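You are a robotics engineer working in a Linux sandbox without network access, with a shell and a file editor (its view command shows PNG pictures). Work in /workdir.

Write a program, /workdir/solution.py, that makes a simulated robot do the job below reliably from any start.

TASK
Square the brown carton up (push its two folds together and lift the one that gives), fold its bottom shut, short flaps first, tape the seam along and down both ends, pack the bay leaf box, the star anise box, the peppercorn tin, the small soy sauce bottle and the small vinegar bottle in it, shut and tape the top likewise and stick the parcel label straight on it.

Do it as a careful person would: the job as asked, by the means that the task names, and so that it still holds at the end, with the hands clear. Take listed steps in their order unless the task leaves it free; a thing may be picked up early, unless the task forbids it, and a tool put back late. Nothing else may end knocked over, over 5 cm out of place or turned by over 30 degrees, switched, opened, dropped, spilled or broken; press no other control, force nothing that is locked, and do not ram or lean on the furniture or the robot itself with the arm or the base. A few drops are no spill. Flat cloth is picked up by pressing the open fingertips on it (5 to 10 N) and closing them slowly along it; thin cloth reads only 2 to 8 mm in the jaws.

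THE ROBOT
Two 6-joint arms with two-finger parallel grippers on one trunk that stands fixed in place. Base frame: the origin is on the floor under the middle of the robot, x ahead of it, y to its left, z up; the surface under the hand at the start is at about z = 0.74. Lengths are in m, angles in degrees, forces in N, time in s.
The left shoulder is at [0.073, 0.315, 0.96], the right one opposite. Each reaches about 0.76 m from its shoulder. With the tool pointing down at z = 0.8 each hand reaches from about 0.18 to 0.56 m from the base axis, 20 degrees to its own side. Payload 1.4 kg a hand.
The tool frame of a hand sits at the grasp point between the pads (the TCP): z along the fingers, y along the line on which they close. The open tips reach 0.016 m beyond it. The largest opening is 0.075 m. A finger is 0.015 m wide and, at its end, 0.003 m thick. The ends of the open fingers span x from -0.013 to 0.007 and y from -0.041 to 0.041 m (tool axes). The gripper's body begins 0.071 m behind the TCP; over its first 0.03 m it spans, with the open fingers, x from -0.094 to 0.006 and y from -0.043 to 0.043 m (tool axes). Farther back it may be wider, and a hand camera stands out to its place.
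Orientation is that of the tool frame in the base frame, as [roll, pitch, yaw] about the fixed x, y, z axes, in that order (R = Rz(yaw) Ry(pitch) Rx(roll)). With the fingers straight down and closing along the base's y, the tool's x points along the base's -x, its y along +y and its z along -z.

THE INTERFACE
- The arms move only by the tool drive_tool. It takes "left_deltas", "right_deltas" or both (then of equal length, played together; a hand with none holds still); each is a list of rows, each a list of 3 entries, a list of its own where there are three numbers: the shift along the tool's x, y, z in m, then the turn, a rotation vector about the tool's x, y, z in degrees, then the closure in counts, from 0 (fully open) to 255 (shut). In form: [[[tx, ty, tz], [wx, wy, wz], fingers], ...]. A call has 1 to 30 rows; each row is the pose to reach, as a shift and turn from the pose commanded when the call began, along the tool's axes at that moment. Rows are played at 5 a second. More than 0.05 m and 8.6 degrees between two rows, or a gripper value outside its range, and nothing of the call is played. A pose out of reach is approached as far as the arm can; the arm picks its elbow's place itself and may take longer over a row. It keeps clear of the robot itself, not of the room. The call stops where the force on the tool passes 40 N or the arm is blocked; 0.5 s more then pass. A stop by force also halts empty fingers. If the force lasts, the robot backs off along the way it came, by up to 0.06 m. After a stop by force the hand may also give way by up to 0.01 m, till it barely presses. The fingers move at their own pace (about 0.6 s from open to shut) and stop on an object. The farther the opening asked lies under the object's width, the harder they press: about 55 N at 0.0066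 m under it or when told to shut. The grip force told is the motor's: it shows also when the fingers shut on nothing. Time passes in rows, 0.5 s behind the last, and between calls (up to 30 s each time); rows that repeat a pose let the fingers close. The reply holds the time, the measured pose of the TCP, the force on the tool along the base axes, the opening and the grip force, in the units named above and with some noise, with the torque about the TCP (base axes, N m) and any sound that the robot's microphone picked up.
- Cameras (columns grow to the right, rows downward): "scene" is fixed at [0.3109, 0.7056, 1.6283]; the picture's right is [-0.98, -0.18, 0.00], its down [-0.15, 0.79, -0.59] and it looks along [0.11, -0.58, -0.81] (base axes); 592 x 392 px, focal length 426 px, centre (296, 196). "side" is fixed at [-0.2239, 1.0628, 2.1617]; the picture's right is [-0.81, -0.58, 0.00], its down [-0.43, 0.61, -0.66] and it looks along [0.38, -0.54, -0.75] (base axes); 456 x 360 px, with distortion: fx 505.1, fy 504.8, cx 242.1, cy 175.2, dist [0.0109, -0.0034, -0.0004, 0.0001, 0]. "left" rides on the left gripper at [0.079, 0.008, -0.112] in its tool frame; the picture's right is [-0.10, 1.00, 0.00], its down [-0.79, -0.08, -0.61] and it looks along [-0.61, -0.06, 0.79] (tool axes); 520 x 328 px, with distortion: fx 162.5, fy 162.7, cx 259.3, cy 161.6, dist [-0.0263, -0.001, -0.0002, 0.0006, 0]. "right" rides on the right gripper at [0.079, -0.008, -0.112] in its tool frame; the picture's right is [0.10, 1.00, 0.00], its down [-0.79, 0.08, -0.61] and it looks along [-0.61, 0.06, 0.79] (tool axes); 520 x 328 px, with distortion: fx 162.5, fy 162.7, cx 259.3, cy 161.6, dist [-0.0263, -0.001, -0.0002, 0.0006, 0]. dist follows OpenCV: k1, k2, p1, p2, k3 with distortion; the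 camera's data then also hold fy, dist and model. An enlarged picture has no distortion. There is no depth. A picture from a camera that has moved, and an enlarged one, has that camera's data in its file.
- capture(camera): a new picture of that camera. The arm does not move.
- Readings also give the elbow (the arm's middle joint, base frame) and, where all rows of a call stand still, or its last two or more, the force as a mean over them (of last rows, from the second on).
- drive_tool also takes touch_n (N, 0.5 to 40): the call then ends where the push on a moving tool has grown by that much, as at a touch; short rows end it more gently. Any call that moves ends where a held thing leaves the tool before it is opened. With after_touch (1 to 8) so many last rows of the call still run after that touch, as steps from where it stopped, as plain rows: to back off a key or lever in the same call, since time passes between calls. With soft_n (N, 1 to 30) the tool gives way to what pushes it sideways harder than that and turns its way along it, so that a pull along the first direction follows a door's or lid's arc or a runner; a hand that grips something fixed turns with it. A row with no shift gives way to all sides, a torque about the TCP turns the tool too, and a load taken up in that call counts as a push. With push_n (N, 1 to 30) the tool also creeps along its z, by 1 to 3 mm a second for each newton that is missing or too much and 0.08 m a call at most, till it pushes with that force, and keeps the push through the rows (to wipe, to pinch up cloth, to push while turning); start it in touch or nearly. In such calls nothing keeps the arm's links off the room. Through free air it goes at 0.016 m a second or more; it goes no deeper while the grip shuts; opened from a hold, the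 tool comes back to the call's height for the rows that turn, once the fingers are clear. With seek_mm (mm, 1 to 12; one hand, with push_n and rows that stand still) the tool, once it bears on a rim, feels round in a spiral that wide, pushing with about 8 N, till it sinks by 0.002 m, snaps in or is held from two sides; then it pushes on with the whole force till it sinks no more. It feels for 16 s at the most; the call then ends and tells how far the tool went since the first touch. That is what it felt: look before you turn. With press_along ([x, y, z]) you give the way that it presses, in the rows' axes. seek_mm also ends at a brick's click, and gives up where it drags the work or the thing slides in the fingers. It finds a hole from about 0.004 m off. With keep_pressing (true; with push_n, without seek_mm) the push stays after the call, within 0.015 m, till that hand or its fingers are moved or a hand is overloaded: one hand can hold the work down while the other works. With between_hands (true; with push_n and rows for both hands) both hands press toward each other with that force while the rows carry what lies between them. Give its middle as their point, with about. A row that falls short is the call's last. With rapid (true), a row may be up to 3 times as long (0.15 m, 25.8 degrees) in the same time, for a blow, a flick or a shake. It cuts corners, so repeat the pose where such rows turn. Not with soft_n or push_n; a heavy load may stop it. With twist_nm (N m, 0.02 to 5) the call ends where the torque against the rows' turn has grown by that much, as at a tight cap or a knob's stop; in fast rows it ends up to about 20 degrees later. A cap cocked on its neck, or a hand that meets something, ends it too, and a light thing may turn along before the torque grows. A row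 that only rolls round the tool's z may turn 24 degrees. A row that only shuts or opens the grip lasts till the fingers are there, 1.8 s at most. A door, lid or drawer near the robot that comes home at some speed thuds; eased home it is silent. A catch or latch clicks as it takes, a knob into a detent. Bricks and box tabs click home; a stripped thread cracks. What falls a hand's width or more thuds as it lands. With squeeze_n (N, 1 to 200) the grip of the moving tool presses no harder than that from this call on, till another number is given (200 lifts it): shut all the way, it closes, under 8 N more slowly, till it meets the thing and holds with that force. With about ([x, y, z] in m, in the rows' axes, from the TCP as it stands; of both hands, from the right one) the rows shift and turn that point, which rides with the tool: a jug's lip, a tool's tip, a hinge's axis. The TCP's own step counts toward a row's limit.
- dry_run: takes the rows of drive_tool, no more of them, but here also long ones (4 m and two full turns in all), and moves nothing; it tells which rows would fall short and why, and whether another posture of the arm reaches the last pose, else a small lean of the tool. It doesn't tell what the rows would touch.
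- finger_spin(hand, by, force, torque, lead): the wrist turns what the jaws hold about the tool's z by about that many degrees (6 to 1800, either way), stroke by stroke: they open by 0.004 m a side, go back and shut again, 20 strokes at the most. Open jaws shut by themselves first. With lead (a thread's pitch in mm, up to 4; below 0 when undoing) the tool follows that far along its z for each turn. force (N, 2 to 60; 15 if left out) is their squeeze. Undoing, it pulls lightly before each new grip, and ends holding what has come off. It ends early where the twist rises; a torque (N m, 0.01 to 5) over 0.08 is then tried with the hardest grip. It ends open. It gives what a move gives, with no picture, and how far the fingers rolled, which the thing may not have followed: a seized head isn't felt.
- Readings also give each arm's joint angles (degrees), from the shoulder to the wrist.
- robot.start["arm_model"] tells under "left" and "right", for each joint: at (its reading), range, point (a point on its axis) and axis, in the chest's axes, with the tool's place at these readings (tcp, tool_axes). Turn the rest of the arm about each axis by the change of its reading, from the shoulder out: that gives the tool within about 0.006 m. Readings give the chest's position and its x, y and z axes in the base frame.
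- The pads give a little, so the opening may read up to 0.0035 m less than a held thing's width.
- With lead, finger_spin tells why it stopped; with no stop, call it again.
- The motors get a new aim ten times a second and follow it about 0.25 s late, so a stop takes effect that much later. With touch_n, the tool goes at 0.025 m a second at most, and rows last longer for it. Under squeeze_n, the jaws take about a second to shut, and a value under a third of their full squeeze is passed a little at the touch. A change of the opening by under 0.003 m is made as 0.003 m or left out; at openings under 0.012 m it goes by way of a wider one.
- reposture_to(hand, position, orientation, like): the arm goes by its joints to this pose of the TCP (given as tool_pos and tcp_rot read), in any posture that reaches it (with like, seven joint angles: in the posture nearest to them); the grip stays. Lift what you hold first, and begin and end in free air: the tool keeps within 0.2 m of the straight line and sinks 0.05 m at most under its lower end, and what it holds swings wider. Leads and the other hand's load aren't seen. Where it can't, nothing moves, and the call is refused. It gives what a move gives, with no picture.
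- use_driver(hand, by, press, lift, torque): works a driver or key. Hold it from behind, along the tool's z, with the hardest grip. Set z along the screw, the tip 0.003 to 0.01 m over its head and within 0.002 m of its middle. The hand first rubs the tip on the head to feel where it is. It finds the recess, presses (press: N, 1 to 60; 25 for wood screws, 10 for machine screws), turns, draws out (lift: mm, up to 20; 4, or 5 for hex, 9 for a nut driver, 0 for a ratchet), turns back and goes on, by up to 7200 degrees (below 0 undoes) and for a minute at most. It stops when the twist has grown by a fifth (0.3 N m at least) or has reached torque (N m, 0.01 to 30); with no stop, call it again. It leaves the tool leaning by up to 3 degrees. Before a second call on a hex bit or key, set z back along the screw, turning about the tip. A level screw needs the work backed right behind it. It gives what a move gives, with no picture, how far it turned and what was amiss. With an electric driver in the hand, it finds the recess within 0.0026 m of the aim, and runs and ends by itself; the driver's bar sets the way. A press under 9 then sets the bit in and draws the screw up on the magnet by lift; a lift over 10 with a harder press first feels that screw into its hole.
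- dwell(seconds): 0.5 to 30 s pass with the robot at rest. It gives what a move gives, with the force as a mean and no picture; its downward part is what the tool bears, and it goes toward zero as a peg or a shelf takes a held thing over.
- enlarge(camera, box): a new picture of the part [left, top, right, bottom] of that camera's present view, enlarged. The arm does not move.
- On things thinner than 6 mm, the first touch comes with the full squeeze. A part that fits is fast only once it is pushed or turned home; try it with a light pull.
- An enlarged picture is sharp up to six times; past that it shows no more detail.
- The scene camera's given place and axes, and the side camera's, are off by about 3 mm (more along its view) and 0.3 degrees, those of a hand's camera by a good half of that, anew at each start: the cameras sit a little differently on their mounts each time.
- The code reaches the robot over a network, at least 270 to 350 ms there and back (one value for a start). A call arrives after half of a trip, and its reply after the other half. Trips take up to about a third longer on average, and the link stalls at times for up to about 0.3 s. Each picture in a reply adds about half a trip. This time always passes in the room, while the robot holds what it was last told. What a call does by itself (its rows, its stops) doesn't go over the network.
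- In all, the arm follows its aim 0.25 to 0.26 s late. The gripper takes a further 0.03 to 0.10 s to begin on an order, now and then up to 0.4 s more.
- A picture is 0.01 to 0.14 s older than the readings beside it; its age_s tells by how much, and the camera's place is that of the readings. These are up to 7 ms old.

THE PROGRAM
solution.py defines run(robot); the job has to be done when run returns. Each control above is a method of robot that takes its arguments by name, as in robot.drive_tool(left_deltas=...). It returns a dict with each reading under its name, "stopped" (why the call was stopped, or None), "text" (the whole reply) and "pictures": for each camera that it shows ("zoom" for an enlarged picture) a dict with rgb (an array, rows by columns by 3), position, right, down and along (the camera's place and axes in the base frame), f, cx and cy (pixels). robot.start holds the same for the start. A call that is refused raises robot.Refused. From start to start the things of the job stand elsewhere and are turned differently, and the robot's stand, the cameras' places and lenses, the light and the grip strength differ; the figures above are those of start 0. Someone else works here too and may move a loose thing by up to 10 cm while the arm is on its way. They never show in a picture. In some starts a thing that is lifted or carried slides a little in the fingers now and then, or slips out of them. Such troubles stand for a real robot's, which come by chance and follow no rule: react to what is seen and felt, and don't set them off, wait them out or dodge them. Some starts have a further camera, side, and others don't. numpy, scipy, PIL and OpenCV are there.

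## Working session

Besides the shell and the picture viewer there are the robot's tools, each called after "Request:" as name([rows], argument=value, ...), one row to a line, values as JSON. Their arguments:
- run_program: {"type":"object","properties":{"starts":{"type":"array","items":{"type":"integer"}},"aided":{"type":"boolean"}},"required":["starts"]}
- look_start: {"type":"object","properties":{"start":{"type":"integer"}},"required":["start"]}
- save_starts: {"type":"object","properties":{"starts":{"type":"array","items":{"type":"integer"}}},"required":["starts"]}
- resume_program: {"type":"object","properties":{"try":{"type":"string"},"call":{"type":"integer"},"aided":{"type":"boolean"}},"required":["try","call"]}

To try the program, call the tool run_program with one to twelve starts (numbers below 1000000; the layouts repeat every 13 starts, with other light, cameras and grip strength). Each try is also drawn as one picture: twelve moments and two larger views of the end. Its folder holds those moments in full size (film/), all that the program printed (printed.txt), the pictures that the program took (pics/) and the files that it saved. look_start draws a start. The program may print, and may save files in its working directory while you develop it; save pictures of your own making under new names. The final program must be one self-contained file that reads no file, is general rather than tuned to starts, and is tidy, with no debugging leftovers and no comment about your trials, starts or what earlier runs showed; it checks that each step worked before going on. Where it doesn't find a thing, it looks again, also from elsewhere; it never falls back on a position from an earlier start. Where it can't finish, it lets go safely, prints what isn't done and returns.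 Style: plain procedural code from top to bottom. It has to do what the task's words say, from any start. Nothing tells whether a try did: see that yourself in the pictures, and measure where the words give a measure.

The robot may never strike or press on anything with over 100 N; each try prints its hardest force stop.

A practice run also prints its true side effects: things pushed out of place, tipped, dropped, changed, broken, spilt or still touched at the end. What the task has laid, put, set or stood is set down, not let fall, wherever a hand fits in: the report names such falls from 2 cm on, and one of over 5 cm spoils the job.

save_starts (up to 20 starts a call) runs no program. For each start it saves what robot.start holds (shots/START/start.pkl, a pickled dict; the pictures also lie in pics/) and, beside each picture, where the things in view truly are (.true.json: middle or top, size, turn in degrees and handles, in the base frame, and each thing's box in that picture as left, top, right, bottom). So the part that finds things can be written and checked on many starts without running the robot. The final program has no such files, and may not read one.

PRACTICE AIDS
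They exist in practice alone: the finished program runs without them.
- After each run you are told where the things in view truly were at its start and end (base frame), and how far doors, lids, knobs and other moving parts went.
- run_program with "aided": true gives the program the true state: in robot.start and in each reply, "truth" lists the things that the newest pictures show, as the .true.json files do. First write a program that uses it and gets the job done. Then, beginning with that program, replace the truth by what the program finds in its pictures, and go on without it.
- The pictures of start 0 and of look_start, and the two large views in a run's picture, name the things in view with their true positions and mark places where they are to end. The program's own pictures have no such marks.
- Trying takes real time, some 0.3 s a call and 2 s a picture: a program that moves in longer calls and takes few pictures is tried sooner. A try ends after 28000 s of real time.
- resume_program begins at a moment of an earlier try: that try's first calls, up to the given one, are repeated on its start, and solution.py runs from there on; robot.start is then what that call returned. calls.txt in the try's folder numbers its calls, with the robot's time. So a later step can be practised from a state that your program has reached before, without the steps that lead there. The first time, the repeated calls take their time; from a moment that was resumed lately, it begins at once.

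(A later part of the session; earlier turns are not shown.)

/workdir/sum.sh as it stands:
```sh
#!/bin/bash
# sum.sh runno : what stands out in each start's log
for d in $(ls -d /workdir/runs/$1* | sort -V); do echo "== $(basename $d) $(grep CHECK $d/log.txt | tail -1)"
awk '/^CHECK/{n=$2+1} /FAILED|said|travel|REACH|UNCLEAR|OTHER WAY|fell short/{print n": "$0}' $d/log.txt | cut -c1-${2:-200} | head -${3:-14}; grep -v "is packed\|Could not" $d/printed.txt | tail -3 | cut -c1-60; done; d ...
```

Request:
run_program(starts=[75,76,77,81,82,86,88,89,90,99], aided=true)

```text
start 75: the program ran to its end; ended at 1778 s after 878 calls; force stops 0; side effects: none; picture: runs/107_start75/film.png
truly, at the start (base frame, m): bay leaf box middle [0.439, 0.399, 0.76], turned 177.0 degrees; brown carton inside top [0.365, 0.05, 0.818], turned -90.0 degrees; star anise box middle [0.433, 0.269, 0.764], turned 177.0 degrees; peppercorn tin middle [0.349, 0.233, 0.772], turned 177.0 degrees; small soy sauce bottle middle [0.357, 0.443, 0.784], turned 177.0 degrees; small vinegar bottle middle [0.352, 0.338, 0.784], turned 177.0 degrees; parcel label middle [0.445, -0.462, 0.815], turned -86.0 degrees; brown carton back bottom flap middle [0.321, -0.1, 0.751], turned to 0.0 degrees (shut 90.0, open 0.0); goods tray middle [0.394, 0.336, 0.746], turned 177.0 degrees; brown carton front bottom flap middle [0.321, 0.05, 0.742], turned to 0.0 degrees (shut 90.0, open 0.0); brown carton left bottom flap middle [0.325, 0.085, 0.748], turned to 0.0 degrees (shut 90.0, open 0.0); brown carton back wall middle [0.41, -0.1, 0.751], turned to 178.0 degrees (shut 90.0, open 0.0); brown carton left wall middle [0.41, 0.085, 0.748], turned to 2.0 degrees (shut 90.0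, open 0.0); brown carton back top flap middle [0.499, -0.1, 0.751], turned to 0.0 degrees (shut 90.0, open 0.0); brown carton left top flap middle [0.495, 0.085, 0.748], turned to 0.0 degrees (shut 90.0, open 0.0); brown carton front top flap middle [0.499, 0.05, 0.742], turned to 0.0 degrees (shut 90.0, open 0.0)
truly, at the end (base frame, m): brown carton middle [0.446, -0.047, 0.792], turned -177.0 degrees; bay leaf box middle [0.493, 0.062, 0.803], turned 92.0 degrees; brown carton inside top [0.442, 0.03, 0.748], turned -177.0 degrees; peppercorn tin middle [0.517, -0.007, 0.775], turned 151.0 degrees; small soy sauce bottle middle [0.436, 0.006, 0.784], turned -115.0 degrees; small vinegar bottle middle [0.429, 0.056, 0.784], turned -90.0 degrees; parcel label middle [0.447, 0.005, 0.845], turned -87.0 degrees; goods tray middle [0.394, 0.336, 0.746], turned 177.0 degrees; red tape gun middle [0.433, -0.303, 0.769], turned -3.0 degrees; label feeder middle [0.471, -0.461, 0.777], turned -86.0 degrees; brown carton back wall middle [0.437, 0.106, 0.792], turned to 90.4 degrees (shut 90.0, open 0.0); brown carton back top flap middle [0.439, 0.068, 0.843], turned to 90.1 degrees (shut 90.0, open 0.0); brown carton right top flap middle [0.368, 0.026, 0.837], turned to 93.2 degrees (shut 90.0, open 0.0); brown carton right wall middle [0.33, 0.024, 0.792], turned to 89.6 degrees (shut 90.0, open 0.0); brown carton front top flap middle [0.444, -0.009, 0.843], turned to 90.1 degrees (shut 90.0, open 0.0); brown carton back bottom flap middle [0.439, 0.068, 0.742], turned to 90.0 degrees (shut 90.0, open 0.0)
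truly, parts that move: brown carton back bottom flap turns from 90 (shut) to 0 (open) degrees: 0 at the start, -1.6 to 90.3 on the way, 90 at the end; brown carton front bottom flap turns from 90 (shut) to 0 (open) degrees: 0 at the start, -0.5 to 90.4 on the way, 90 at the end; brown carton left bottom flap turns from 90 (shut) to 0 (open) degrees: 0 at the start, -0.4 to 155.9 on the way, 89.7 at the end; brown carton back wall turns from 90 (shut) to 0 (open) degrees: 178 at the start, 45 to 178 on the way, 90.4 at the end; brown carton left wall turns from 90 (shut) to 0 (open) degrees: 2 at the start, 2 to 135 on the way, 89.6 at the end; brown carton back top flap turns from 90 (shut) to 0 (open) degrees: 0 at the start, -0.5 to 90.3 on the way, 90.1 at the end; brown carton left top flap turns from 90 (shut) to 0 (open) degrees: 0 at the start, -1.5 to 104.1 on the way, 89.8 at the end; brown carton front top flap turns from 90 (shut) to 0 (open) degrees: 0 at the start, -1.3 to 90.4 on the way, 90.1 at the end
The carton is packed, taped and labelled.

start 76: the program ran to its end; ended at 1986 s after 1001 calls; force stops 0; side effects: none; picture: runs/107_start76/film.png
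truly, at the start (base frame, m): brown carton middle [0.46, 0.15, 0.742], turned -90.0 degrees; bay leaf box middle [0.403, 0.52, 0.76], turned -93.0 degrees; brown carton inside top [0.415, 0.15, 0.818], turned -90.0 degrees; star anise box middle [0.533, 0.513, 0.764], turned -93.0 degrees; peppercorn tin middle [0.568, 0.429, 0.772], turned -93.0 degrees; small soy sauce bottle middle [0.358, 0.439, 0.784], turned -93.0 degrees; small vinegar bottle middle [0.463, 0.433, 0.784], turned -93.0 degrees; parcel label middle [0.484, -0.368, 0.815], turned -76.0 degrees; label feeder middle [0.509, -0.362, 0.777], turned -76.0 degrees; red tape gun middle [0.452, -0.18, 0.769], turned -1.0 degrees; goods tray middle [0.466, 0.475, 0.746], turned -93.0 degrees; brown carton right bottom flap middle [0.375, -0.035, 0.744], turned to -0.0 degrees (shut 90.0, open 0.0); brown carton back bottom flap middle [0.371, 0.0, 0.751], turned to 0.0 degrees (shut 90.0, open 0.0); brown carton back wall middle [0.46, 0.0, 0.751], turned to 178.0 degrees (shut 90.0, open 0.0)
truly, at the end (base frame, m): brown carton middle [0.47, -0.044, 0.792], turned -175.0 degrees; bay leaf box middle [0.512, 0.066, 0.763], turned -85.0 degrees; brown carton inside top [0.463, 0.033, 0.748], turned -175.0 degrees; star anise box middle [0.519, 0.063, 0.799], turned -85.0 degrees; peppercorn tin middle [0.538, -0.009, 0.775], turned -167.0 degrees; small soy sauce bottle middle [0.448, 0.059, 0.784], turned -20.0 degrees; small vinegar bottle middle [0.457, 0.006, 0.784], turned 145.0 degrees; parcel label middle [0.472, 0.001, 0.845], turned -86.0 degrees; label feeder middle [0.509, -0.362, 0.777], turned -76.0 degrees; red tape gun middle [0.448, -0.18, 0.769], turned -1.0 degrees; goods tray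 middle [0.466, 0.475, 0.746], turned -93.0 degrees; brown carton back wall middle [0.456, 0.109, 0.793], turned to 90.3 degrees (shut 90.0, open 0.0); brown carton back top flap middle [0.459, 0.071, 0.843], turned to 90.0 degrees (shut 90.0, open 0.0); brown carton right top flap middle [0.389, 0.026, 0.836], turned to 95.4 degrees (shut 90.0, open 0.0); brown carton right wall middle [0.351, 0.023, 0.792], turned to 89.7 degrees (shut 90.0, open 0.0); brown carton back bottom flap middle [0.459, 0.071, 0.742], turned to 89.9 degrees (shut 90.0, open 0.0)
truly, parts that move: brown carton right bottom flap turns from 90 (shut) to 0 (open) degrees: -0 at the start, -1.1 to 109.1 on the way, 89.7 at the end; brown carton back bottom flap turns from 90 (shut) to 0 (open) degrees: 0 at the start, -1.5 to 90.3 on the way, 89.9 at the end; brown carton back wall turns from 90 (shut) to 0 (open) degrees: 178 at the start, 45 to 178 on the way, 90.3 at the end; brown carton left bottom flap turns from 90 (shut) to 0 (open) degrees: 0 at the start, -0.9 to 150.3 on the way, 89.7 at the end; brown carton front bottom flap turns from 90 (shut) to 0 (open) degrees: 0 at the start, -0.1 to 90.4 on the way, 89.9 at the end; brown carton left wall turns from 90 (shut) to 0 (open) degrees: 2 at the start, 2 to 135 on the way, 89.7 at the end; brown carton left top flap turns from 90 (shut) to 0 (open) degrees: 0 at the start, -1.8 to 104.4 on the way, 89.7 at the end; brown carton front top flap turns from 90 (shut) to 0 (open) degrees: 0 at the start, -1.5 to 90.3 on the way, 90.1 at the end
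Could not turn it over: a flap of the carton could not be gripped.
The carton is packed, taped and labelled.

start 77: the program ran to its end; ended at 1887 s after 948 calls; force stops 0; side effects: none; picture: runs/107_start77/film.png
truly, at the start (base frame, m): brown carton middle [0.506, 0.055, 0.742], turned -101.0 degrees; bay leaf box middle [0.535, 0.319, 0.76], turned 48.0 degrees; brown carton inside top [0.462, 0.064, 0.818], turned -101.0 degrees; star anise box middle [0.439, 0.406, 0.764], turned 48.0 degrees; peppercorn tin middle [0.464, 0.494, 0.772], turned 48.0 degrees; small soy sauce bottle middle [0.621, 0.354, 0.784], turned 48.0 degrees; small vinegar bottle middle [0.543, 0.424, 0.784], turned 48.0 degrees; parcel label middle [0.494, -0.46, 0.815], turned -90.0 degrees; brown carton back bottom flap middle [0.39, -0.074, 0.751], turned to 0.0 degrees (shut 90.0, open 0.0); brown carton right bottom flap middle [0.386, -0.109, 0.744], turned to -0.0 degrees (shut 90.0, open 0.0); brown carton front bottom flap middle [0.419, 0.073, 0.742], turned to 0.0 degrees (shut 90.0, open 0.0); brown carton left bottom flap middle [0.43, 0.106, 0.748], turned to 0.0 degrees (shut 90.0, open 0.0); brown carton back wall middle [0.477, -0.092, 0.751], turned to 178.0 degrees (shut 90.0, open 0.0); brown carton left wall middle [0.513, 0.09, 0.748], turned to 2.0 degrees (shut 90.0, open 0.0); brown carton back top flap middle [0.564, -0.109, 0.751], turned to 0.0 degrees (shut 90.0, open 0.0); red tape gun middle [0.451, -0.284, 0.769], turned -5.0 degrees
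truly, at the end (base frame, m): brown carton middle [0.459, -0.117, 0.792], turned 176.0 degrees; bay leaf box middle [0.517, -0.018, 0.803], turned 87.0 degrees; brown carton inside top [0.464, -0.04, 0.748], turned 176.0 degrees; star anise box middle [0.526, -0.016, 0.767], turned 88.0 degrees; peppercorn tin middle [0.528, -0.088, 0.775], turned 80.0 degrees; small soy sauce bottle middle [0.448, -0.068, 0.784], turned -90.0 degrees; small vinegar bottle middle [0.452, -0.014, 0.786], turned -85.0 degrees; parcel label middle [0.461, -0.066, 0.845], turned -93.0 degrees; red tape gun middle [0.441, -0.281, 0.769], turned -4.0 degrees; brown carton front top flap middle [0.462, -0.078, 0.843], turned to 90.1 degrees (shut 90.0, open 0.0); brown carton right top flap middle [0.39, -0.034, 0.837], turned to 93.1 degrees (shut 90.0, open 0.0); goods tray middle [0.515, 0.393, 0.746], turned 48.0 degrees; label feeder middle [0.52, -0.46, 0.777], turned -90.0 degrees; brown carton right wall middle [0.352, -0.032, 0.792], turned to 89.2 degrees (shut 90.0, open 0.0); brown carton back wall middle [0.468, 0.037, 0.793], turned to 90.8 degrees (shut 90.0, open 0.0); brown carton back top flap middle [0.465, -0.001, 0.843], turned to 90.1 degrees (shut 90.0, open 0.0)
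truly, parts that move: brown carton back bottom flap turns from 90 (shut) to 0 (open) degrees: 0 at the start, -2.5 to 90.3 on the way, 89.9 at the end; brown carton right bottom flap turns from 90 (shut) to 0 (open) degrees: -0 at the start, -0.8 to 111.1 on the way, 89.7 at the end; brown carton front bottom flap turns from 90 (shut) to 0 (open) degrees: 0 at the start, 0 to 90.3 on the way, 89.9 at the end; brown carton left bottom flap turns from 90 (shut) to 0 (open) degrees: 0 at the start, -0.5 to 149.6 on the way, 89.7 at the end; brown carton back wall turns from 90 (shut) to 0 (open) degrees: 178 at the start, 46 to 178 on the way, 90.8 at the end; brown carton left wall turns from 90 (shut) to 0 (open) degrees: 2 at the start, 2 to 134 on the way, 89.2 at the end; brown carton back top flap turns from 90 (shut) to 0 (open) degrees: 0 at the start, -0.6 to 90.3 on the way, 90.1 at the end; brown carton right wall turns from 90 (shut) to 0 (open) degrees: 2 at the start, 2 to 134 on the way, 89.2 at the end
Could not turn it over: a flap of the carton could not be gripped.
Could not pack the goods: the arm stopped in row 6 (left hand): the held thing left the tool; the commanded pose is now the measured one.
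The carton is packed, taped and labelled.

start 81: the program ran to its end; ended at 1674 s after 854 calls; force stops 0; side effects: none; picture: runs/107_start81/film.png
truly, at the start (base frame, m): bay leaf box middle [0.612, 0.527, 0.76], turned 118.0 degrees; brown carton inside top [0.365, 0.2, 0.818], turned -90.0 degrees; star anise box middle [0.497, 0.467, 0.764], turned 118.0 degrees; peppercorn tin middle [0.423, 0.521, 0.772], turned 118.0 degrees; small soy sauce bottle middle [0.609, 0.62, 0.784], turned 118.0 degrees; small vinegar bottle middle [0.516, 0.571, 0.784], turned 118.0 degrees; parcel label middle [0.444, -0.31, 0.815], turned -90.0 degrees; label feeder middle [0.47, -0.31, 0.777], turned -90.0 degrees; red tape gun middle [0.43, -0.16, 0.769], turned 0.0 degrees; brown carton right wall middle [0.41, 0.015, 0.744], turned to 2.0 degrees (shut 90.0, open 0.0); brown carton right bottom flap middle [0.325, 0.015, 0.744], turned to -0.0 degrees (shut 90.0, open 0.0); brown carton back wall middle [0.41, 0.05, 0.751], turned to 178.0 degrees (shut 90.0, open 0.0); brown carton back bottom flap middle [0.321, 0.05, 0.751], turned to 0.0 degrees (shut 90.0, open 0.0); brown carton back top flap middle [0.499, 0.05, 0.751], turned to 0.0 degrees (shut 90.0, open 0.0); brown carton left bottom flap middle [0.325, 0.235, 0.748], turned to 0.0 degrees (shut 90.0, open 0.0); brown carton front bottom flap middle [0.321, 0.2, 0.742], turned to 0.0 degrees (shut 90.0, open 0.0)
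truly, at the end (base frame, m): brown carton middle [0.43, -0.072, 0.792], turned 130.0 degrees; bay leaf box middle [0.541, -0.048, 0.803], turned 42.0 degrees; brown carton inside top [0.489, -0.023, 0.748], turned 130.0 degrees; star anise box middle [0.545, -0.049, 0.767], turned 41.0 degrees; peppercorn tin middle [0.498, -0.106, 0.775], turned 104.0 degrees; small soy sauce bottle middle [0.462, -0.034, 0.784], turned -96.0 degrees; small vinegar bottle middle [0.499, 0.004, 0.784], turned -86.0 degrees; parcel label middle [0.444, -0.31, 0.815], turned -90.0 degrees; brown carton front top flap middle [0.46, -0.048, 0.843], turned to 90.2 degrees (shut 90.0, open 0.0); brown carton right top flap middle [0.441, 0.034, 0.839], turned to 89.9 degrees (shut 90.0, open 0.0); brown carton right wall middle [0.417, 0.063, 0.792], turned to 89.8 degrees (shut 90.0, open 0.0); brown carton back top flap middle [0.518, 0.003, 0.843], turned to 90.2 degrees (shut 90.0, open 0.0); brown carton left top flap middle [0.537, -0.079, 0.839], turned to 89.9 degrees (shut 90.0, open 0.0); brown carton right bottom flap middle [0.441, 0.034, 0.745], turned to 89.7 degrees (shut 90.0, open 0.0); brown carton front bottom flap middle [0.46, -0.048, 0.742], turned to 90.0 degrees (shut 90.0, open 0.0); brown carton back wall middle [0.547, 0.027, 0.792], turned to 90.2 degrees (shut 90.0, open 0.0)
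truly, parts that move: brown carton right wall turns from 90 (shut) to 0 (open) degrees: 2 at the start, 2 to 135 on the way, 89.8 at the end; brown carton right bottom flap turns from 90 (shut) to 0 (open) degrees: -0 at the start, -0.5 to 110.3 on the way, 89.7 at the end; brown carton back wall turns from 90 (shut) to 0 (open) degrees: 178 at the start, 45 to 178 on the way, 90.2 at the end; brown carton back bottom flap turns from 90 (shut) to 0 (open) degrees: 0 at the start, -2.4 to 90.3 on the way, 90 at the end; brown carton back top flap turns from 90 (shut) to 0 (open) degrees: 0 at the start, -0.8 to 90.3 on the way, 90.2 at the end; brown carton left bottom flap turns from 90 (shut) to 0 (open) degrees: 0 at the start, -0.6 to 146.2 on the way, 89.7 at the end; brown carton front bottom flap turns from 90 (shut) to 0 (open) degrees: 0 at the start, -0.2 to 90.3 on the way, 90 at the end; brown carton left wall turns from 90 (shut) to 0 (open) degrees: 2 at the start, 2 to 135 on the way, 89.8 at the end
Could not move it off the tape gun's place: the carton is not to be seen as it should stand.
Could not move it off the tape gun's place: the carton is not to be seen as it should stand.
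Not done: move it off the tape gun's place; lay the label on it; press the label on; put the tape gun back.

start 82: the program ran to its end; ended at 1865 s after 889 calls; force stops 0; side effects: none; picture: runs/107_start82/film.png
truly, at the start (base frame, m): brown carton middle [0.389, 0.051, 0.742], turned -87.0 degrees; bay leaf box middle [0.619, 0.267, 0.76], turned 63.0 degrees; brown carton inside top [0.345, 0.049, 0.818], turned -87.0 degrees; star anise box middle [0.503, 0.326, 0.764], turned 63.0 degrees; peppercorn tin middle [0.505, 0.417, 0.772], turned 63.0 degrees; small soy sauce bottle middle [0.693, 0.324, 0.784], turned 63.0 degrees; small vinegar bottle middle [0.599, 0.371, 0.784], turned 63.0 degrees; parcel label middle [0.423, -0.459, 0.815], turned -91.0 degrees; brown carton back bottom flap middle [0.308, -0.103, 0.751], turned to 0.0 degrees (shut 90.0, open 0.0); brown carton front bottom flap middle [0.3, 0.046, 0.742], turned to 0.0 degrees (shut 90.0, open 0.0); brown carton left bottom flap middle [0.303, 0.082, 0.748], turned to 0.0 degrees (shut 90.0, open 0.0); brown carton back wall middle [0.396, -0.099, 0.751], turned to 178.0 degrees (shut 90.0, open 0.0); brown carton left wall middle [0.388, 0.086, 0.748], turned to 2.0 degrees (shut 90.0, open 0.0); brown carton back top flap middle [0.485, -0.095, 0.751], turned to 0.0 degrees (shut 90.0, open 0.0); brown carton front top flap middle [0.478, 0.055, 0.742], turned to 0.0 degrees (shut 90.0, open 0.0); brown carton left top flap middle [0.472, 0.09, 0.748], turned to 0.0 degrees (shut 90.0, open 0.0)
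truly, at the end (base frame, m): brown carton middle [0.42, -0.014, 0.792], turned 164.0 degrees; bay leaf box middle [0.501, 0.068, 0.803], turned 74.0 degrees; brown carton inside top [0.441, 0.06, 0.748], turned 164.0 degrees; star anise box middle [0.511, 0.068, 0.767], turned 77.0 degrees; peppercorn tin middle [0.497, -0.003, 0.775], turned 82.0 degrees; small soy sauce bottle middle [0.425, 0.035, 0.784], turned -118.0 degrees; small vinegar bottle middle [0.435, 0.087, 0.784], turned -77.0 degrees; parcel label middle [0.436, 0.031, 0.845], turned -109.0 degrees; red tape gun middle [0.409, -0.285, 0.769], turned 7.0 degrees; brown carton right top flap middle [0.37, 0.08, 0.838], turned to 91.4 degrees (shut 90.0, open 0.0); label feeder middle [0.449, -0.46, 0.777], turned -91.0 degrees; brown carton right wall middle [0.333, 0.091, 0.792], turned to 89.7 degrees (shut 90.0, open 0.0); brown carton back top flap middle [0.451, 0.097, 0.843], turned to 90.1 degrees (shut 90.0, open 0.0); brown carton back wall middle [0.462, 0.134, 0.792], turned to 90.3 degrees (shut 90.0, open 0.0); brown carton front top flap middle [0.43, 0.022, 0.843], turned to 90.1 degrees (shut 90.0, open 0.0); brown carton back bottom flap middle [0.451, 0.097, 0.742], turned to 90.0 degrees (shut 90.0, open 0.0)
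truly, parts that move: brown carton back bottom flap turns from 90 (shut) to 0 (open) degrees: 0 at the start, -1.7 to 90.3 on the way, 90 at the end; brown carton front bottom flap turns from 90 (shut) to 0 (open) degrees: 0 at the start, -1.4 to 90.3 on the way, 90 at the end; brown carton left bottom flap turns from 90 (shut) to 0 (open) degrees: 0 at the start, 0 to 150.6 on the way, 89.7 at the end; brown carton back wall turns from 90 (shut) to 0 (open) degrees: 178 at the start, 45 to 178 on the way, 90.3 at the end; brown carton left wall turns from 90 (shut) to 0 (open) degrees: 2 at the start, 2 to 135 on the way, 89.7 at the end; brown carton back top flap turns from 90 (shut) to 0 (open) degrees: 0 at the start, -0.2 to 90.3 on the way, 90.1 at the end; brown carton front top flap turns from 90 (shut) to 0 (open) degrees: 0 at the start, -1 to 90.3 on the way, 90.1 at the end; brown carton left top flap turns from 90 (shut) to 0 (open) degrees: 0 at the start, -1.2 to 104.4 on the way, 89.8 at the end
The carton is packed, taped and labelled.

start 86: the program ran to its end; ended at 1911 s after 987 calls; force stops 0; side effects: none; picture: runs/107_start86/film.png
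truly, at the start (base frame, m): brown carton middle [0.41, 0.2, 0.742], turned -90.0 degrees; bay leaf box middle [0.483, 0.465, 0.76], turned 18.0 degrees; brown carton inside top [0.365, 0.2, 0.818], turned -90.0 degrees; star anise box middle [0.443, 0.589, 0.764], turned 18.0 degrees; peppercorn tin middle [0.509, 0.652, 0.772], turned 18.0 degrees; small soy sauce bottle middle [0.575, 0.452, 0.784], turned 18.0 degrees; small vinegar bottle middle [0.543, 0.553, 0.784], turned 18.0 degrees; parcel label middle [0.389, -0.308, 0.815], turned -101.0 degrees; label feeder middle [0.414, -0.313, 0.777], turned -101.0 degrees; red tape gun middle [0.409, -0.12, 0.769], turned -7.0 degrees; brown carton right wall middle [0.41, 0.015, 0.744], turned to 2.0 degrees (shut 90.0, open 0.0); brown carton right bottom flap middle [0.325, 0.015, 0.744], turned to -0.0 degrees (shut 90.0, open 0.0); brown carton back wall middle [0.41, 0.05, 0.751], turned to 178.0 degrees (shut 90.0, open 0.0); brown carton back bottom flap middle [0.321, 0.05, 0.751], turned to 0.0 degrees (shut 90.0, open 0.0); brown carton back top flap middle [0.499, 0.05, 0.751], turned to 0.0 degrees (shut 90.0, open 0.0); goods tray middle [0.503, 0.54, 0.746], turned 18.0 degrees
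truly, at the end (base frame, m): brown carton middle [0.428, 0.039, 0.792], turned 168.0 degrees; bay leaf box middle [0.502, 0.131, 0.763], turned -101.0 degrees; brown carton inside top [0.444, 0.114, 0.748], turned 168.0 degrees; star anise box middle [0.509, 0.125, 0.799], turned -102.0 degrees; peppercorn tin middle [0.503, 0.051, 0.775], turned -2.0 degrees; small soy sauce bottle middle [0.436, 0.141, 0.784], turned -152.0 degrees; small vinegar bottle middle [0.433, 0.089, 0.784], turned -137.0 degrees; parcel label middle [0.435, 0.083, 0.845], turned -105.0 degrees; label feeder middle [0.414, -0.313, 0.777], turned -101.0 degrees; brown carton right top flap middle [0.371, 0.13, 0.835], turned to 96.8 degrees (shut 90.0, open 0.0); brown carton right wall middle [0.334, 0.138, 0.792], turned to 89.6 degrees (shut 90.0, open 0.0); brown carton back top flap middle [0.451, 0.152, 0.843], turned to 90.1 degrees (shut 90.0, open 0.0); brown carton back wall middle [0.459, 0.19, 0.792], turned to 90.4 degrees (shut 90.0, open 0.0); brown carton front top flap middle [0.436, 0.077, 0.843], turned to 90.1 degrees (shut 90.0, open 0.0); red tape gun middle [0.405, -0.12, 0.769], turned -6.0 degrees; brown carton back bottom flap middle [0.451, 0.152, 0.742], turned to 90.0 degrees (shut 90.0, open 0.0)
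truly, parts that move: brown carton right wall turns from 90 (shut) to 0 (open) degrees: 2 at the start, 2 to 135 on the way, 89.6 at the end; brown carton right bottom flap turns from 90 (shut) to 0 (open) degrees: -0 at the start, -0.1 to 106.3 on the way, 89.7 at the end; brown carton back wall turns from 90 (shut) to 0 (open) degrees: 178 at the start, 45 to 178 on the way, 90.4 at the end; brown carton back bottom flap turns from 90 (shut) to 0 (open) degrees: 0 at the start, -1.8 to 90.3 on the way, 90 at the end; brown carton back top flap turns from 90 (shut) to 0 (open) degrees: 0 at the start, -0.2 to 90.3 on the way, 90.1 at the end; brown carton left bottom flap turns from 90 (shut) to 0 (open) degrees: 0 at the start, 0 to 154.7 on the way, 89.7 at the end; brown carton front bottom flap turns from 90 (shut) to 0 (open) degrees: 0 at the start, -2.5 to 90.3 on the way, 90 at the end; brown carton left wall turns from 90 (shut) to 0 (open) degrees: 2 at the start, 2 to 135 on the way, 89.6 at the end
Could not tape its top: the arm stopped in row 11 (right hand): the arm was blocked; the commanded pose is now the measured one.
The carton is packed, taped and labelled.

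start 88: the program ran to its end; ended at 1972 s after 1014 calls; force stops 0; side effects: none; picture: runs/107_start88/film.png
truly, at the start (base frame, m): brown carton middle [0.41, 0.05, 0.742], turned -90.0 degrees; bay leaf box middle [0.439, 0.399, 0.76], turned 177.0 degrees; brown carton inside top [0.365, 0.05, 0.818], turned -90.0 degrees; star anise box middle [0.433, 0.269, 0.764], turned 177.0 degrees; peppercorn tin middle [0.349, 0.233, 0.772], turned 177.0 degrees; small soy sauce bottle middle [0.357, 0.443, 0.784], turned 177.0 degrees; small vinegar bottle middle [0.352, 0.338, 0.784], turned 177.0 degrees; parcel label middle [0.445, -0.462, 0.815], turned -86.0 degrees; brown carton back bottom flap middle [0.321, -0.1, 0.751], turned to 0.0 degrees (shut 90.0, open 0.0); goods tray middle [0.394, 0.336, 0.746], turned 177.0 degrees; brown carton front bottom flap middle [0.321, 0.05, 0.742], turned to 0.0 degrees (shut 90.0, open 0.0); brown carton left bottom flap middle [0.325, 0.085, 0.748], turned to 0.0 degrees (shut 90.0, open 0.0); brown carton back wall middle [0.41, -0.1, 0.751], turned to 178.0 degrees (shut 90.0, open 0.0); brown carton left wall middle [0.41, 0.085, 0.748], turned to 2.0 degrees (shut 90.0, open 0.0); brown carton back top flap middle [0.499, -0.1, 0.751], turned to 0.0 degrees (shut 90.0, open 0.0); brown carton front top flap middle [0.499, 0.05, 0.742], turned to 0.0 degrees (shut 90.0, open 0.0)
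truly, at the end (base frame, m): brown carton middle [0.437, -0.024, 0.792], turned 171.0 degrees; bay leaf box middle [0.507, 0.07, 0.803], turned 82.0 degrees; brown carton inside top [0.449, 0.052, 0.748], turned 171.0 degrees; small soy sauce bottle middle [0.438, 0.027, 0.784], turned -129.0 degrees; small vinegar bottle middle [0.435, 0.083, 0.786], turned -107.0 degrees; parcel label middle [0.446, 0.021, 0.845], turned -99.0 degrees; goods tray middle [0.394, 0.336, 0.746], turned 177.0 degrees; red tape gun middle [0.429, -0.304, 0.769], turned -2.0 degrees; label feeder middle [0.47, -0.461, 0.777], turned -86.0 degrees; brown carton right top flap middle [0.376, 0.064, 0.836], turned to 94.2 degrees (shut 90.0, open 0.0); brown carton right wall middle [0.339, 0.07, 0.792], turned to 89.7 degrees (shut 90.0, open 0.0); brown carton back top flap middle [0.455, 0.09, 0.843], turned to 90.1 degrees (shut 90.0, open 0.0); brown carton back wall middle [0.461, 0.128, 0.792], turned to 90.3 degrees (shut 90.0, open 0.0); brown carton front top flap middle [0.443, 0.014, 0.843], turned to 90.2 degrees (shut 90.0, open 0.0); brown carton back bottom flap middle [0.455, 0.091, 0.742], turned to 90.0 degrees (shut 90.0, open 0.0); brown carton left top flap middle [0.522, 0.04, 0.839], turned to 89.8 degrees (shut 90.0, open 0.0)
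truly, parts that move: brown carton back bottom flap turns from 90 (shut) to 0 (open) degrees: 0 at the start, -0.9 to 90.3 on the way, 90 at the end; brown carton front bottom flap turns from 90 (shut) to 0 (open) degrees: 0 at the start, -0.6 to 90.3 on the way, 90 at the end; brown carton left bottom flap turns from 90 (shut) to 0 (open) degrees: 0 at the start, -0.6 to 152.9 on the way, 89.7 at the end; brown carton back wall turns from 90 (shut) to 0 (open) degrees: 178 at the start, 45 to 178 on the way, 90.3 at the end; brown carton left wall turns from 90 (shut) to 0 (open) degrees: 2 at the start, 2 to 135 on the way, 89.7 at the end; brown carton back top flap turns from 90 (shut) to 0 (open) degrees: 0 at the start, -1.8 to 90.3 on the way, 90.1 at the end; brown carton front top flap turns from 90 (shut) to 0 (open) degrees: 0 at the start, -1.4 to 90.4 on the way, 90.2 at the end; brown carton left top flap turns from 90 (shut) to 0 (open) degrees: 0 at the start, -1.6 to 104.2 on the way, 89.8 at the end
Could not tape its bottom: the tape does not lie all along the seam.
The carton is packed, taped and labelled.

start 89: the program ran to its end; ended at 1992 s after 982 calls; force stops 0; side effects: none; picture: runs/107_start89/film.png
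truly, at the start (base frame, m): bay leaf box middle [0.403, 0.52, 0.76], turned -93.0 degrees; brown carton inside top [0.415, 0.15, 0.818], turned -90.0 degrees; star anise box middle [0.533, 0.513, 0.764], turned -93.0 degrees; peppercorn tin middle [0.568, 0.429, 0.772], turned -93.0 degrees; small soy sauce bottle middle [0.358, 0.439, 0.784], turned -93.0 degrees; small vinegar bottle middle [0.463, 0.433, 0.784], turned -93.0 degrees; parcel label middle [0.484, -0.368, 0.815], turned -76.0 degrees; label feeder middle [0.509, -0.362, 0.777], turned -76.0 degrees; red tape gun middle [0.452, -0.18, 0.769], turned -1.0 degrees; brown carton right bottom flap middle [0.375, -0.035, 0.744], turned to -0.0 degrees (shut 90.0, open 0.0); brown carton right wall middle [0.46, -0.035, 0.744], turned to 2.0 degrees (shut 90.0, open 0.0); brown carton back bottom flap middle [0.371, 0.0, 0.751], turned to 0.0 degrees (shut 90.0, open 0.0); brown carton back wall middle [0.46, 0.0, 0.751], turned to 178.0 degrees (shut 90.0, open 0.0); brown carton back top flap middle [0.549, 0.0, 0.751], turned to 0.0 degrees (shut 90.0, open 0.0); goods tray middle [0.466, 0.475, 0.746], turned -93.0 degrees
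truly, at the end (base frame, m): brown carton middle [0.47, -0.052, 0.792], turned -179.0 degrees; bay leaf box middle [0.518, 0.056, 0.763], turned -89.0 degrees; brown carton inside top [0.468, 0.025, 0.748], turned -179.0 degrees; star anise box middle [0.525, 0.052, 0.799], turned -89.0 degrees; peppercorn tin middle [0.54, -0.02, 0.775], turned -152.0 degrees; small soy sauce bottle middle [0.454, 0.052, 0.784], turned -24.0 degrees; small vinegar bottle middle [0.461, -0.001, 0.784], turned 144.0 degrees; parcel label middle [0.473, -0.002, 0.845], turned -88.0 degrees; label feeder middle [0.509, -0.362, 0.777], turned -76.0 degrees; goods tray middle [0.466, 0.475, 0.746], turned -93.0 degrees; red tape gun middle [0.459, -0.18, 0.769], turned -1.0 degrees; brown carton back wall middle [0.465, 0.102, 0.792], turned to 90.5 degrees (shut 90.0, open 0.0); brown carton back top flap middle [0.466, 0.063, 0.843], turned to 90.1 degrees (shut 90.0, open 0.0); brown carton right top flap middle [0.394, 0.023, 0.835], turned to 95.7 degrees (shut 90.0, open 0.0); brown carton right wall middle [0.356, 0.022, 0.792], turned to 89.5 degrees (shut 90.0, open 0.0); brown carton front top flap middle [0.469, -0.014, 0.843], turned to 90.2 degrees (shut 90.0, open 0.0)
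truly, parts that move: brown carton right bottom flap turns from 90 (shut) to 0 (open) degrees: -0 at the start, -1.4 to 110 on the way, 89.7 at the end; brown carton right wall turns from 90 (shut) to 0 (open) degrees: 2 at the start, 2 to 135 on the way, 89.5 at the end; brown carton back bottom flap turns from 90 (shut) to 0 (open) degrees: 0 at the start, -1.8 to 90.3 on the way, 90 at the end; brown carton back wall turns from 90 (shut) to 0 (open) degrees: 178 at the start, 45 to 178 on the way, 90.5 at the end; brown carton back top flap turns from 90 (shut) to 0 (open) degrees: 0 at the start, -0.6 to 90.3 on the way, 90.1 at the end; brown carton left bottom flap turns from 90 (shut) to 0 (open) degrees: 0 at the start, -0.6 to 150.9 on the way, 89.7 at the end; brown carton front bottom flap turns from 90 (shut) to 0 (open) degrees: 0 at the start, 0 to 90.3 on the way, 90 at the end; brown carton left wall turns from 90 (shut) to 0 (open) degrees: 2 at the start, 2 to 135 on the way, 89.5 at the end
Could not tape its bottom: the tape does not lie all along the seam.
The carton is packed, taped and labelled.

start 90: the program ran to its end; ended at 1856 s after 927 calls; force stops 0; side effects: none; picture: runs/107_start90/film.png
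truly, at the start (base frame, m): bay leaf box middle [0.535, 0.319, 0.76], turned 48.0 degrees; brown carton inside top [0.462, 0.064, 0.818], turned -101.0 degrees; star anise box middle [0.439, 0.406, 0.764], turned 48.0 degrees; peppercorn tin middle [0.464, 0.494, 0.772], turned 48.0 degrees; small soy sauce bottle middle [0.621, 0.354, 0.784], turned 48.0 degrees; small vinegar bottle middle [0.543, 0.425, 0.784], turned 48.0 degrees; parcel label middle [0.494, -0.46, 0.815], turned -90.0 degrees; red tape gun middle [0.451, -0.284, 0.769], turned -5.0 degrees; label feeder middle [0.52, -0.46, 0.777], turned -90.0 degrees; brown carton right bottom flap middle [0.387, -0.109, 0.744], turned to -0.0 degrees (shut 90.0, open 0.0); brown carton right wall middle [0.47, -0.126, 0.744], turned to 2.0 degrees (shut 90.0, open 0.0); brown carton back bottom flap middle [0.39, -0.074, 0.751], turned to 0.0 degrees (shut 90.0, open 0.0); goods tray middle [0.515, 0.394, 0.746], turned 48.0 degrees; brown carton back wall middle [0.477, -0.092, 0.751], turned to 178.0 degrees (shut 90.0, open 0.0)
truly, at the end (base frame, m): brown carton middle [0.456, -0.119, 0.792], turned 176.0 degrees; bay leaf box middle [0.516, -0.02, 0.803], turned 86.0 degrees; brown carton inside top [0.46, -0.042, 0.748], turned 176.0 degrees; star anise box middle [0.527, -0.019, 0.767], turned 87.0 degrees; peppercorn tin middle [0.528, -0.09, 0.775], turned 78.0 degrees; small soy sauce bottle middle [0.447, -0.072, 0.784], turned -85.0 degrees; small vinegar bottle middle [0.451, -0.017, 0.784], turned 147.0 degrees; parcel label middle [0.459, -0.07, 0.845], turned -93.0 degrees; red tape gun middle [0.437, -0.281, 0.769], turned -4.0 degrees; brown carton front top flap middle [0.458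, -0.08, 0.843], turned to 90.1 degrees (shut 90.0, open 0.0); brown carton right top flap middle [0.388, -0.038, 0.839], turned to 89.8 degrees (shut 90.0, open 0.0); goods tray middle [0.515, 0.394, 0.746], turned 48.0 degrees; label feeder middle [0.52, -0.46, 0.777], turned -90.0 degrees; brown carton right wall middle [0.35, -0.035, 0.792], turned to 90.8 degrees (shut 90.0, open 0.0); brown carton front bottom flap middle [0.458, -0.08, 0.742], turned to 89.9 degrees (shut 90.0, open 0.0); brown carton back wall middle [0.467, 0.035, 0.793], turned to 89.2 degrees (shut 90.0, open 0.0)
truly, parts that move: brown carton right bottom flap turns from 90 (shut) to 0 (open) degrees: -0 at the start, -1 to 110.5 on the way, 89.7 at the end; brown carton right wall turns from 90 (shut) to 0 (open) degrees: 2 at the start, 2 to 135 on the way, 90.8 at the end; brown carton back bottom flap turns from 90 (shut) to 0 (open) degrees: 0 at the start, -1.8 to 90.3 on the way, 89.9 at the end; brown carton back wall turns from 90 (shut) to 0 (open) degrees: 178 at the start, 45 to 178 on the way, 89.2 at the end; brown carton back top flap turns from 90 (shut) to 0 (open) degrees: 0 at the start, -0.4 to 90.3 on the way, 90.1 at the end; brown carton left bottom flap turns from 90 (shut) to 0 (open) degrees: 0 at the start, -0.5 to 144.9 on the way, 89.7 at the end; brown carton front bottom flap turns from 90 (shut) to 0 (open) degrees: 0 at the start, -0.8 to 90.3 on the way, 89.9 at the end; brown carton left wall turns from 90 (shut) to 0 (open) degrees: 2 at the start, 2 to 135 on the way, 90.8 at the end
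Could not tape its bottom: the arm stopped in row 5 (right hand): the held thing left the tool; the commanded pose is now the measured one.
The carton is packed, taped and labelled.

start 99: the program ran to its end; ended at 1858 s after 936 calls; force stops 0; side effects: none; picture: runs/107_start99/film.png
truly, at the start (base frame, m): brown carton middle [0.41, 0.2, 0.742], turned -90.0 degrees; bay leaf box middle [0.483, 0.465, 0.76], turned 18.0 degrees; brown carton inside top [0.365, 0.2, 0.818], turned -90.0 degrees; star anise box middle [0.443, 0.589, 0.764], turned 18.0 degrees; peppercorn tin middle [0.509, 0.652, 0.772], turned 18.0 degrees; small soy sauce bottle middle [0.575, 0.452, 0.784], turned 18.0 degrees; small vinegar bottle middle [0.543, 0.553, 0.784], turned 18.0 degrees; parcel label middle [0.389, -0.308, 0.815], turned -101.0 degrees; brown carton back bottom flap middle [0.321, 0.05, 0.751], turned to 0.0 degrees (shut 90.0, open 0.0); brown carton back wall middle [0.41, 0.05, 0.751], turned to 178.0 degrees (shut 90.0, open 0.0); brown carton front bottom flap middle [0.321, 0.2, 0.742], turned to 0.0 degrees (shut 90.0, open 0.0); red tape gun middle [0.409, -0.12, 0.769], turned -7.0 degrees; brown carton left bottom flap middle [0.325, 0.235, 0.748], turned to 0.0 degrees (shut 90.0, open 0.0); brown carton back top flap middle [0.499, 0.05, 0.751], turned to 0.0 degrees (shut 90.0, open 0.0); brown carton left wall middle [0.41, 0.235, 0.748], turned to 2.0 degrees (shut 90.0, open 0.0); brown carton front top flap middle [0.499, 0.2, 0.742], turned to 0.0 degrees (shut 90.0, open 0.0)
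truly, at the end (base frame, m): brown carton middle [0.31, 0.145, 0.792], turned 128.0 degrees; bay leaf box middle [0.428, 0.168, 0.763], turned -142.0 degrees; brown carton inside top [0.37, 0.192, 0.748], turned 128.0 degrees; star anise box middle [0.427, 0.16, 0.799], turned -142.0 degrees; peppercorn tin middle [0.376, 0.104, 0.775], turned -45.0 degrees; small soy sauce bottle middle [0.383, 0.218, 0.784], turned 161.0 degrees; small vinegar bottle middle [0.347, 0.182, 0.784], turned 14.0 degrees; parcel label middle [0.353, 0.167, 0.845], turned 39.0 degrees; brown carton right top flap middle [0.325, 0.25, 0.836], turned to 95.2 degrees (shut 90.0, open 0.0); brown carton right wall middle [0.301, 0.28, 0.792], turned to 89.8 degrees (shut 90.0, open 0.0); brown carton back top flap middle [0.401, 0.216, 0.843], turned to 90.1 degrees (shut 90.0, open 0.0); brown carton front top flap middle [0.34, 0.168, 0.843], turned to 90.1 degrees (shut 90.0, open 0.0); label feeder middle [0.414, -0.313, 0.777], turned -101.0 degrees; brown carton back wall middle [0.431, 0.24, 0.792], turned to 90.2 degrees (shut 90.0, open 0.0); brown carton left top flap middle [0.416, 0.134, 0.839], turned to 89.8 degrees (shut 90.0, open 0.0); brown carton back bottom flap middle [0.401, 0.216, 0.742], turned to 90.0 degrees (shut 90.0, open 0.0)
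truly, parts that move: brown carton back bottom flap turns from 90 (shut) to 0 (open) degrees: 0 at the start, -1.7 to 90.3 on the way, 90 at the end; brown carton back wall turns from 90 (shut) to 0 (open) degrees: 178 at the start, 45 to 178 on the way, 90.2 at the end; brown carton front bottom flap turns from 90 (shut) to 0 (open) degrees: 0 at the start, -0.5 to 90.3 on the way, 90 at the end; brown carton left bottom flap turns from 90 (shut) to 0 (open) degrees: 0 at the start, 0 to 149.9 on the way, 89.7 at the end; brown carton back top flap turns from 90 (shut) to 0 (open) degrees: 0 at the start, -1.1 to 90.3 on the way, 90.1 at the end; brown carton left wall turns from 90 (shut) to 0 (open) degrees: 2 at the start, 2 to 135 on the way, 89.8 at the end; brown carton front top flap turns from 90 (shut) to 0 (open) degrees: 0 at the start, -1.5 to 90.3 on the way, 90.1 at the end; brown carton left top flap turns from 90 (shut) to 0 (open) degrees: 0 at the start, -1.4 to 104.3 on the way, 89.8 at the end
The carton is packed, taped and labelled.
```

```bash
cd /workdir && ./sum.sh 107 200 14
```

```text
== 107_start75 CHECK 13 put the tape gun back t=1777.9 cpu=163 10:13 309MB
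== 107_start76 CHECK 13 put the tape gun back t=1986.2 cpu=184 10:16 309MB
6: FAILED a flap of the carton could not be gripped [' step()', ' File "solution.py", line 2169, in turn_over', ' ~~~~~~~~~~~~~~^^^^^^^^^^', ' pinch({hand: END_GRIPS[k]}, 55)', ' File "solution.py", l
== 107_start77 CHECK 13 put the tape gun back t=1887.2 cpu=162 10:14 293MB
6: FAILED a flap of the carton could not be gripped [' step()', ' File "solution.py", line 2169, in turn_over', ' ~~~~~~~~~~~~~~^^^^^^^^^^', ' pinch({hand: END_GRIPS[k]}, 55)', ' File "solution.py", l
7: said 998.8 stopped in row 6 (left hand): the held thing left the tool; the commanded pose is now the measured one
7: FAILED the arm stopped in row 6 (left hand): the held thing left the tool; the commanded pose is now the measured one [' if ways_to_take(name, grip[None])[2].max() < 0.1 or not take_good(name, grip
== 107_start81 CHECK 9 tape its top t=1564.2 cpu=152 10:06 303MB
5: REACH ['right hand out of reach, approached as far as the arm can: row 1 (row 1: the arm would meet the other arm; short by 0.012 m and 0.0 degrees)'] [(array([82., 7., 111., -22., 131., -50.]), ar
10: carton [535 64] moved [95 24] 38 0.09/0.26/396 miss [45 82] 88 UNCLEAR
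10: carton [536 64] moved [96 24] 38 0.09/0.24/712 miss [45 81] 88 UNCLEAR
10: carton [482 -45] moved [42 -85] 32 0.08/0.22/272 miss [-9 -28] 18 UNCLEAR
10: FAILED the carton is not to be seen as it should stand ['Traceback (most recent call last):', ' step()', ' File "solution.py", line 2455, in shift_carton', ' ~~~~~~~~~~~^^', ' raise Trouble("the c
10: carton [536 64] moved [96 24] 38 0.08/0.28/395 miss [45 81] 88 UNCLEAR
10: carton [537 64] moved [97 24] 38 0.09/0.27/710 miss [46 81] 88 UNCLEAR
10: carton [481 -46] moved [41 -86] 32 0.07/0.18/268 miss [-10 -29] 18 UNCLEAR
10: FAILED the carton is not to be seen as it should stand ['Traceback (most recent call last):', ' find_carton()', ' File "solution.py", line 1320, in find_carton']
Not done: move it off the tape gun's place; lay the label on
== 107_start82 CHECK 13 put the tape gun back t=1864.4 cpu=145 10:12 282MB
6: REACH ["right hand out of reach, approached as far as the arm can: row 1 (row 1: the arm can't take that pose from this posture; short by 0.0 m and 4.0 degrees)"] [(array([26., 41., 83., 56., 49., 
== 107_start86 CHECK 13 put the tape gun back t=1910.4 cpu=167 10:15 301MB
9: said 1472.6 the right forearm leant on something, up to 37 N hardest press of base, trunk or arm so far: 31 N stopped in row 11 (right hand): the arm was blocked; the commanded pose is now the meas
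9: FAILED the arm stopped in row 11 (right hand): the arm was blocked; the commanded pose is now the measured one [' tape_down(tape_along(tape_up()))', ' File "solution.py", line 1964, in tape_up', ' 
9: said 1476.5 hardest press of base, trunk or arm so far: 31 N
9: said 1478.0 hardest press of base, trunk or arm so far: 31 N
9: said 1480.4 hardest press of base, trunk or arm so far: 31 N
9: said 1485.6 hardest press of base, trunk or arm so far: 31 N
9: said 1486.6 the right forearm leant on something, up to 4 N hardest press of base, trunk or arm so far: 31 N
9: said 1488.7 the right forearm leant on something, up to 4 N hardest press of base, trunk or arm so far: 31 N
9: said 1492.7 hardest press of base, trunk or arm so far: 31 N
9: said 1494.1 hardest press of base, trunk or arm so far: 31 N
9: said 1495.1 hardest press of base, trunk or arm so far: 31 N
9: said 1496.8 hardest press of base, trunk or arm so far: 31 N
9: said 1499.1 hardest press of base, trunk or arm so far: 31 N
9: said 1500.9 hardest press of base, trunk or arm so far: 31 N
== 107_start88 CHECK 13 put the tape gun back t=1971.5 cpu=174 10:16 310MB
5: FAILED the tape does not lie all along the seam ['Traceback (most recent call last):', ' step()', ' File "solution.py", line 2024, in tape_seam']
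== 107_start89 CHECK 13 put the tape gun back t=1992.2 cpu=156 10:16 293MB
5: FAILED the tape does not lie all along the seam ['Traceback (most recent call last):', ' step()', ' File "solution.py", line 2024, in tape_seam']
== 107_start90 CHECK 13 put the tape gun back t=1855.7 cpu=169 10:13 301MB
5: said 601.5 stopped in row 5 (right hand): the held thing left the tool; the commanded pose is now the measured one
5: FAILED the arm stopped in row 5 (right hand): the held thing left the tool; the commanded pose is now the measured one [' File "solution.py", line 2014, in tape_seam', ' ~~~~~~~~^^^^^^^^^^^^^^', ' 
== 107_start99 CHECK 13 put the tape gun back t=1857.8 cpu=166 10:12 283MB
: travel right room 0.19 4
5: travel left room -0.41 4
10:18:57
```

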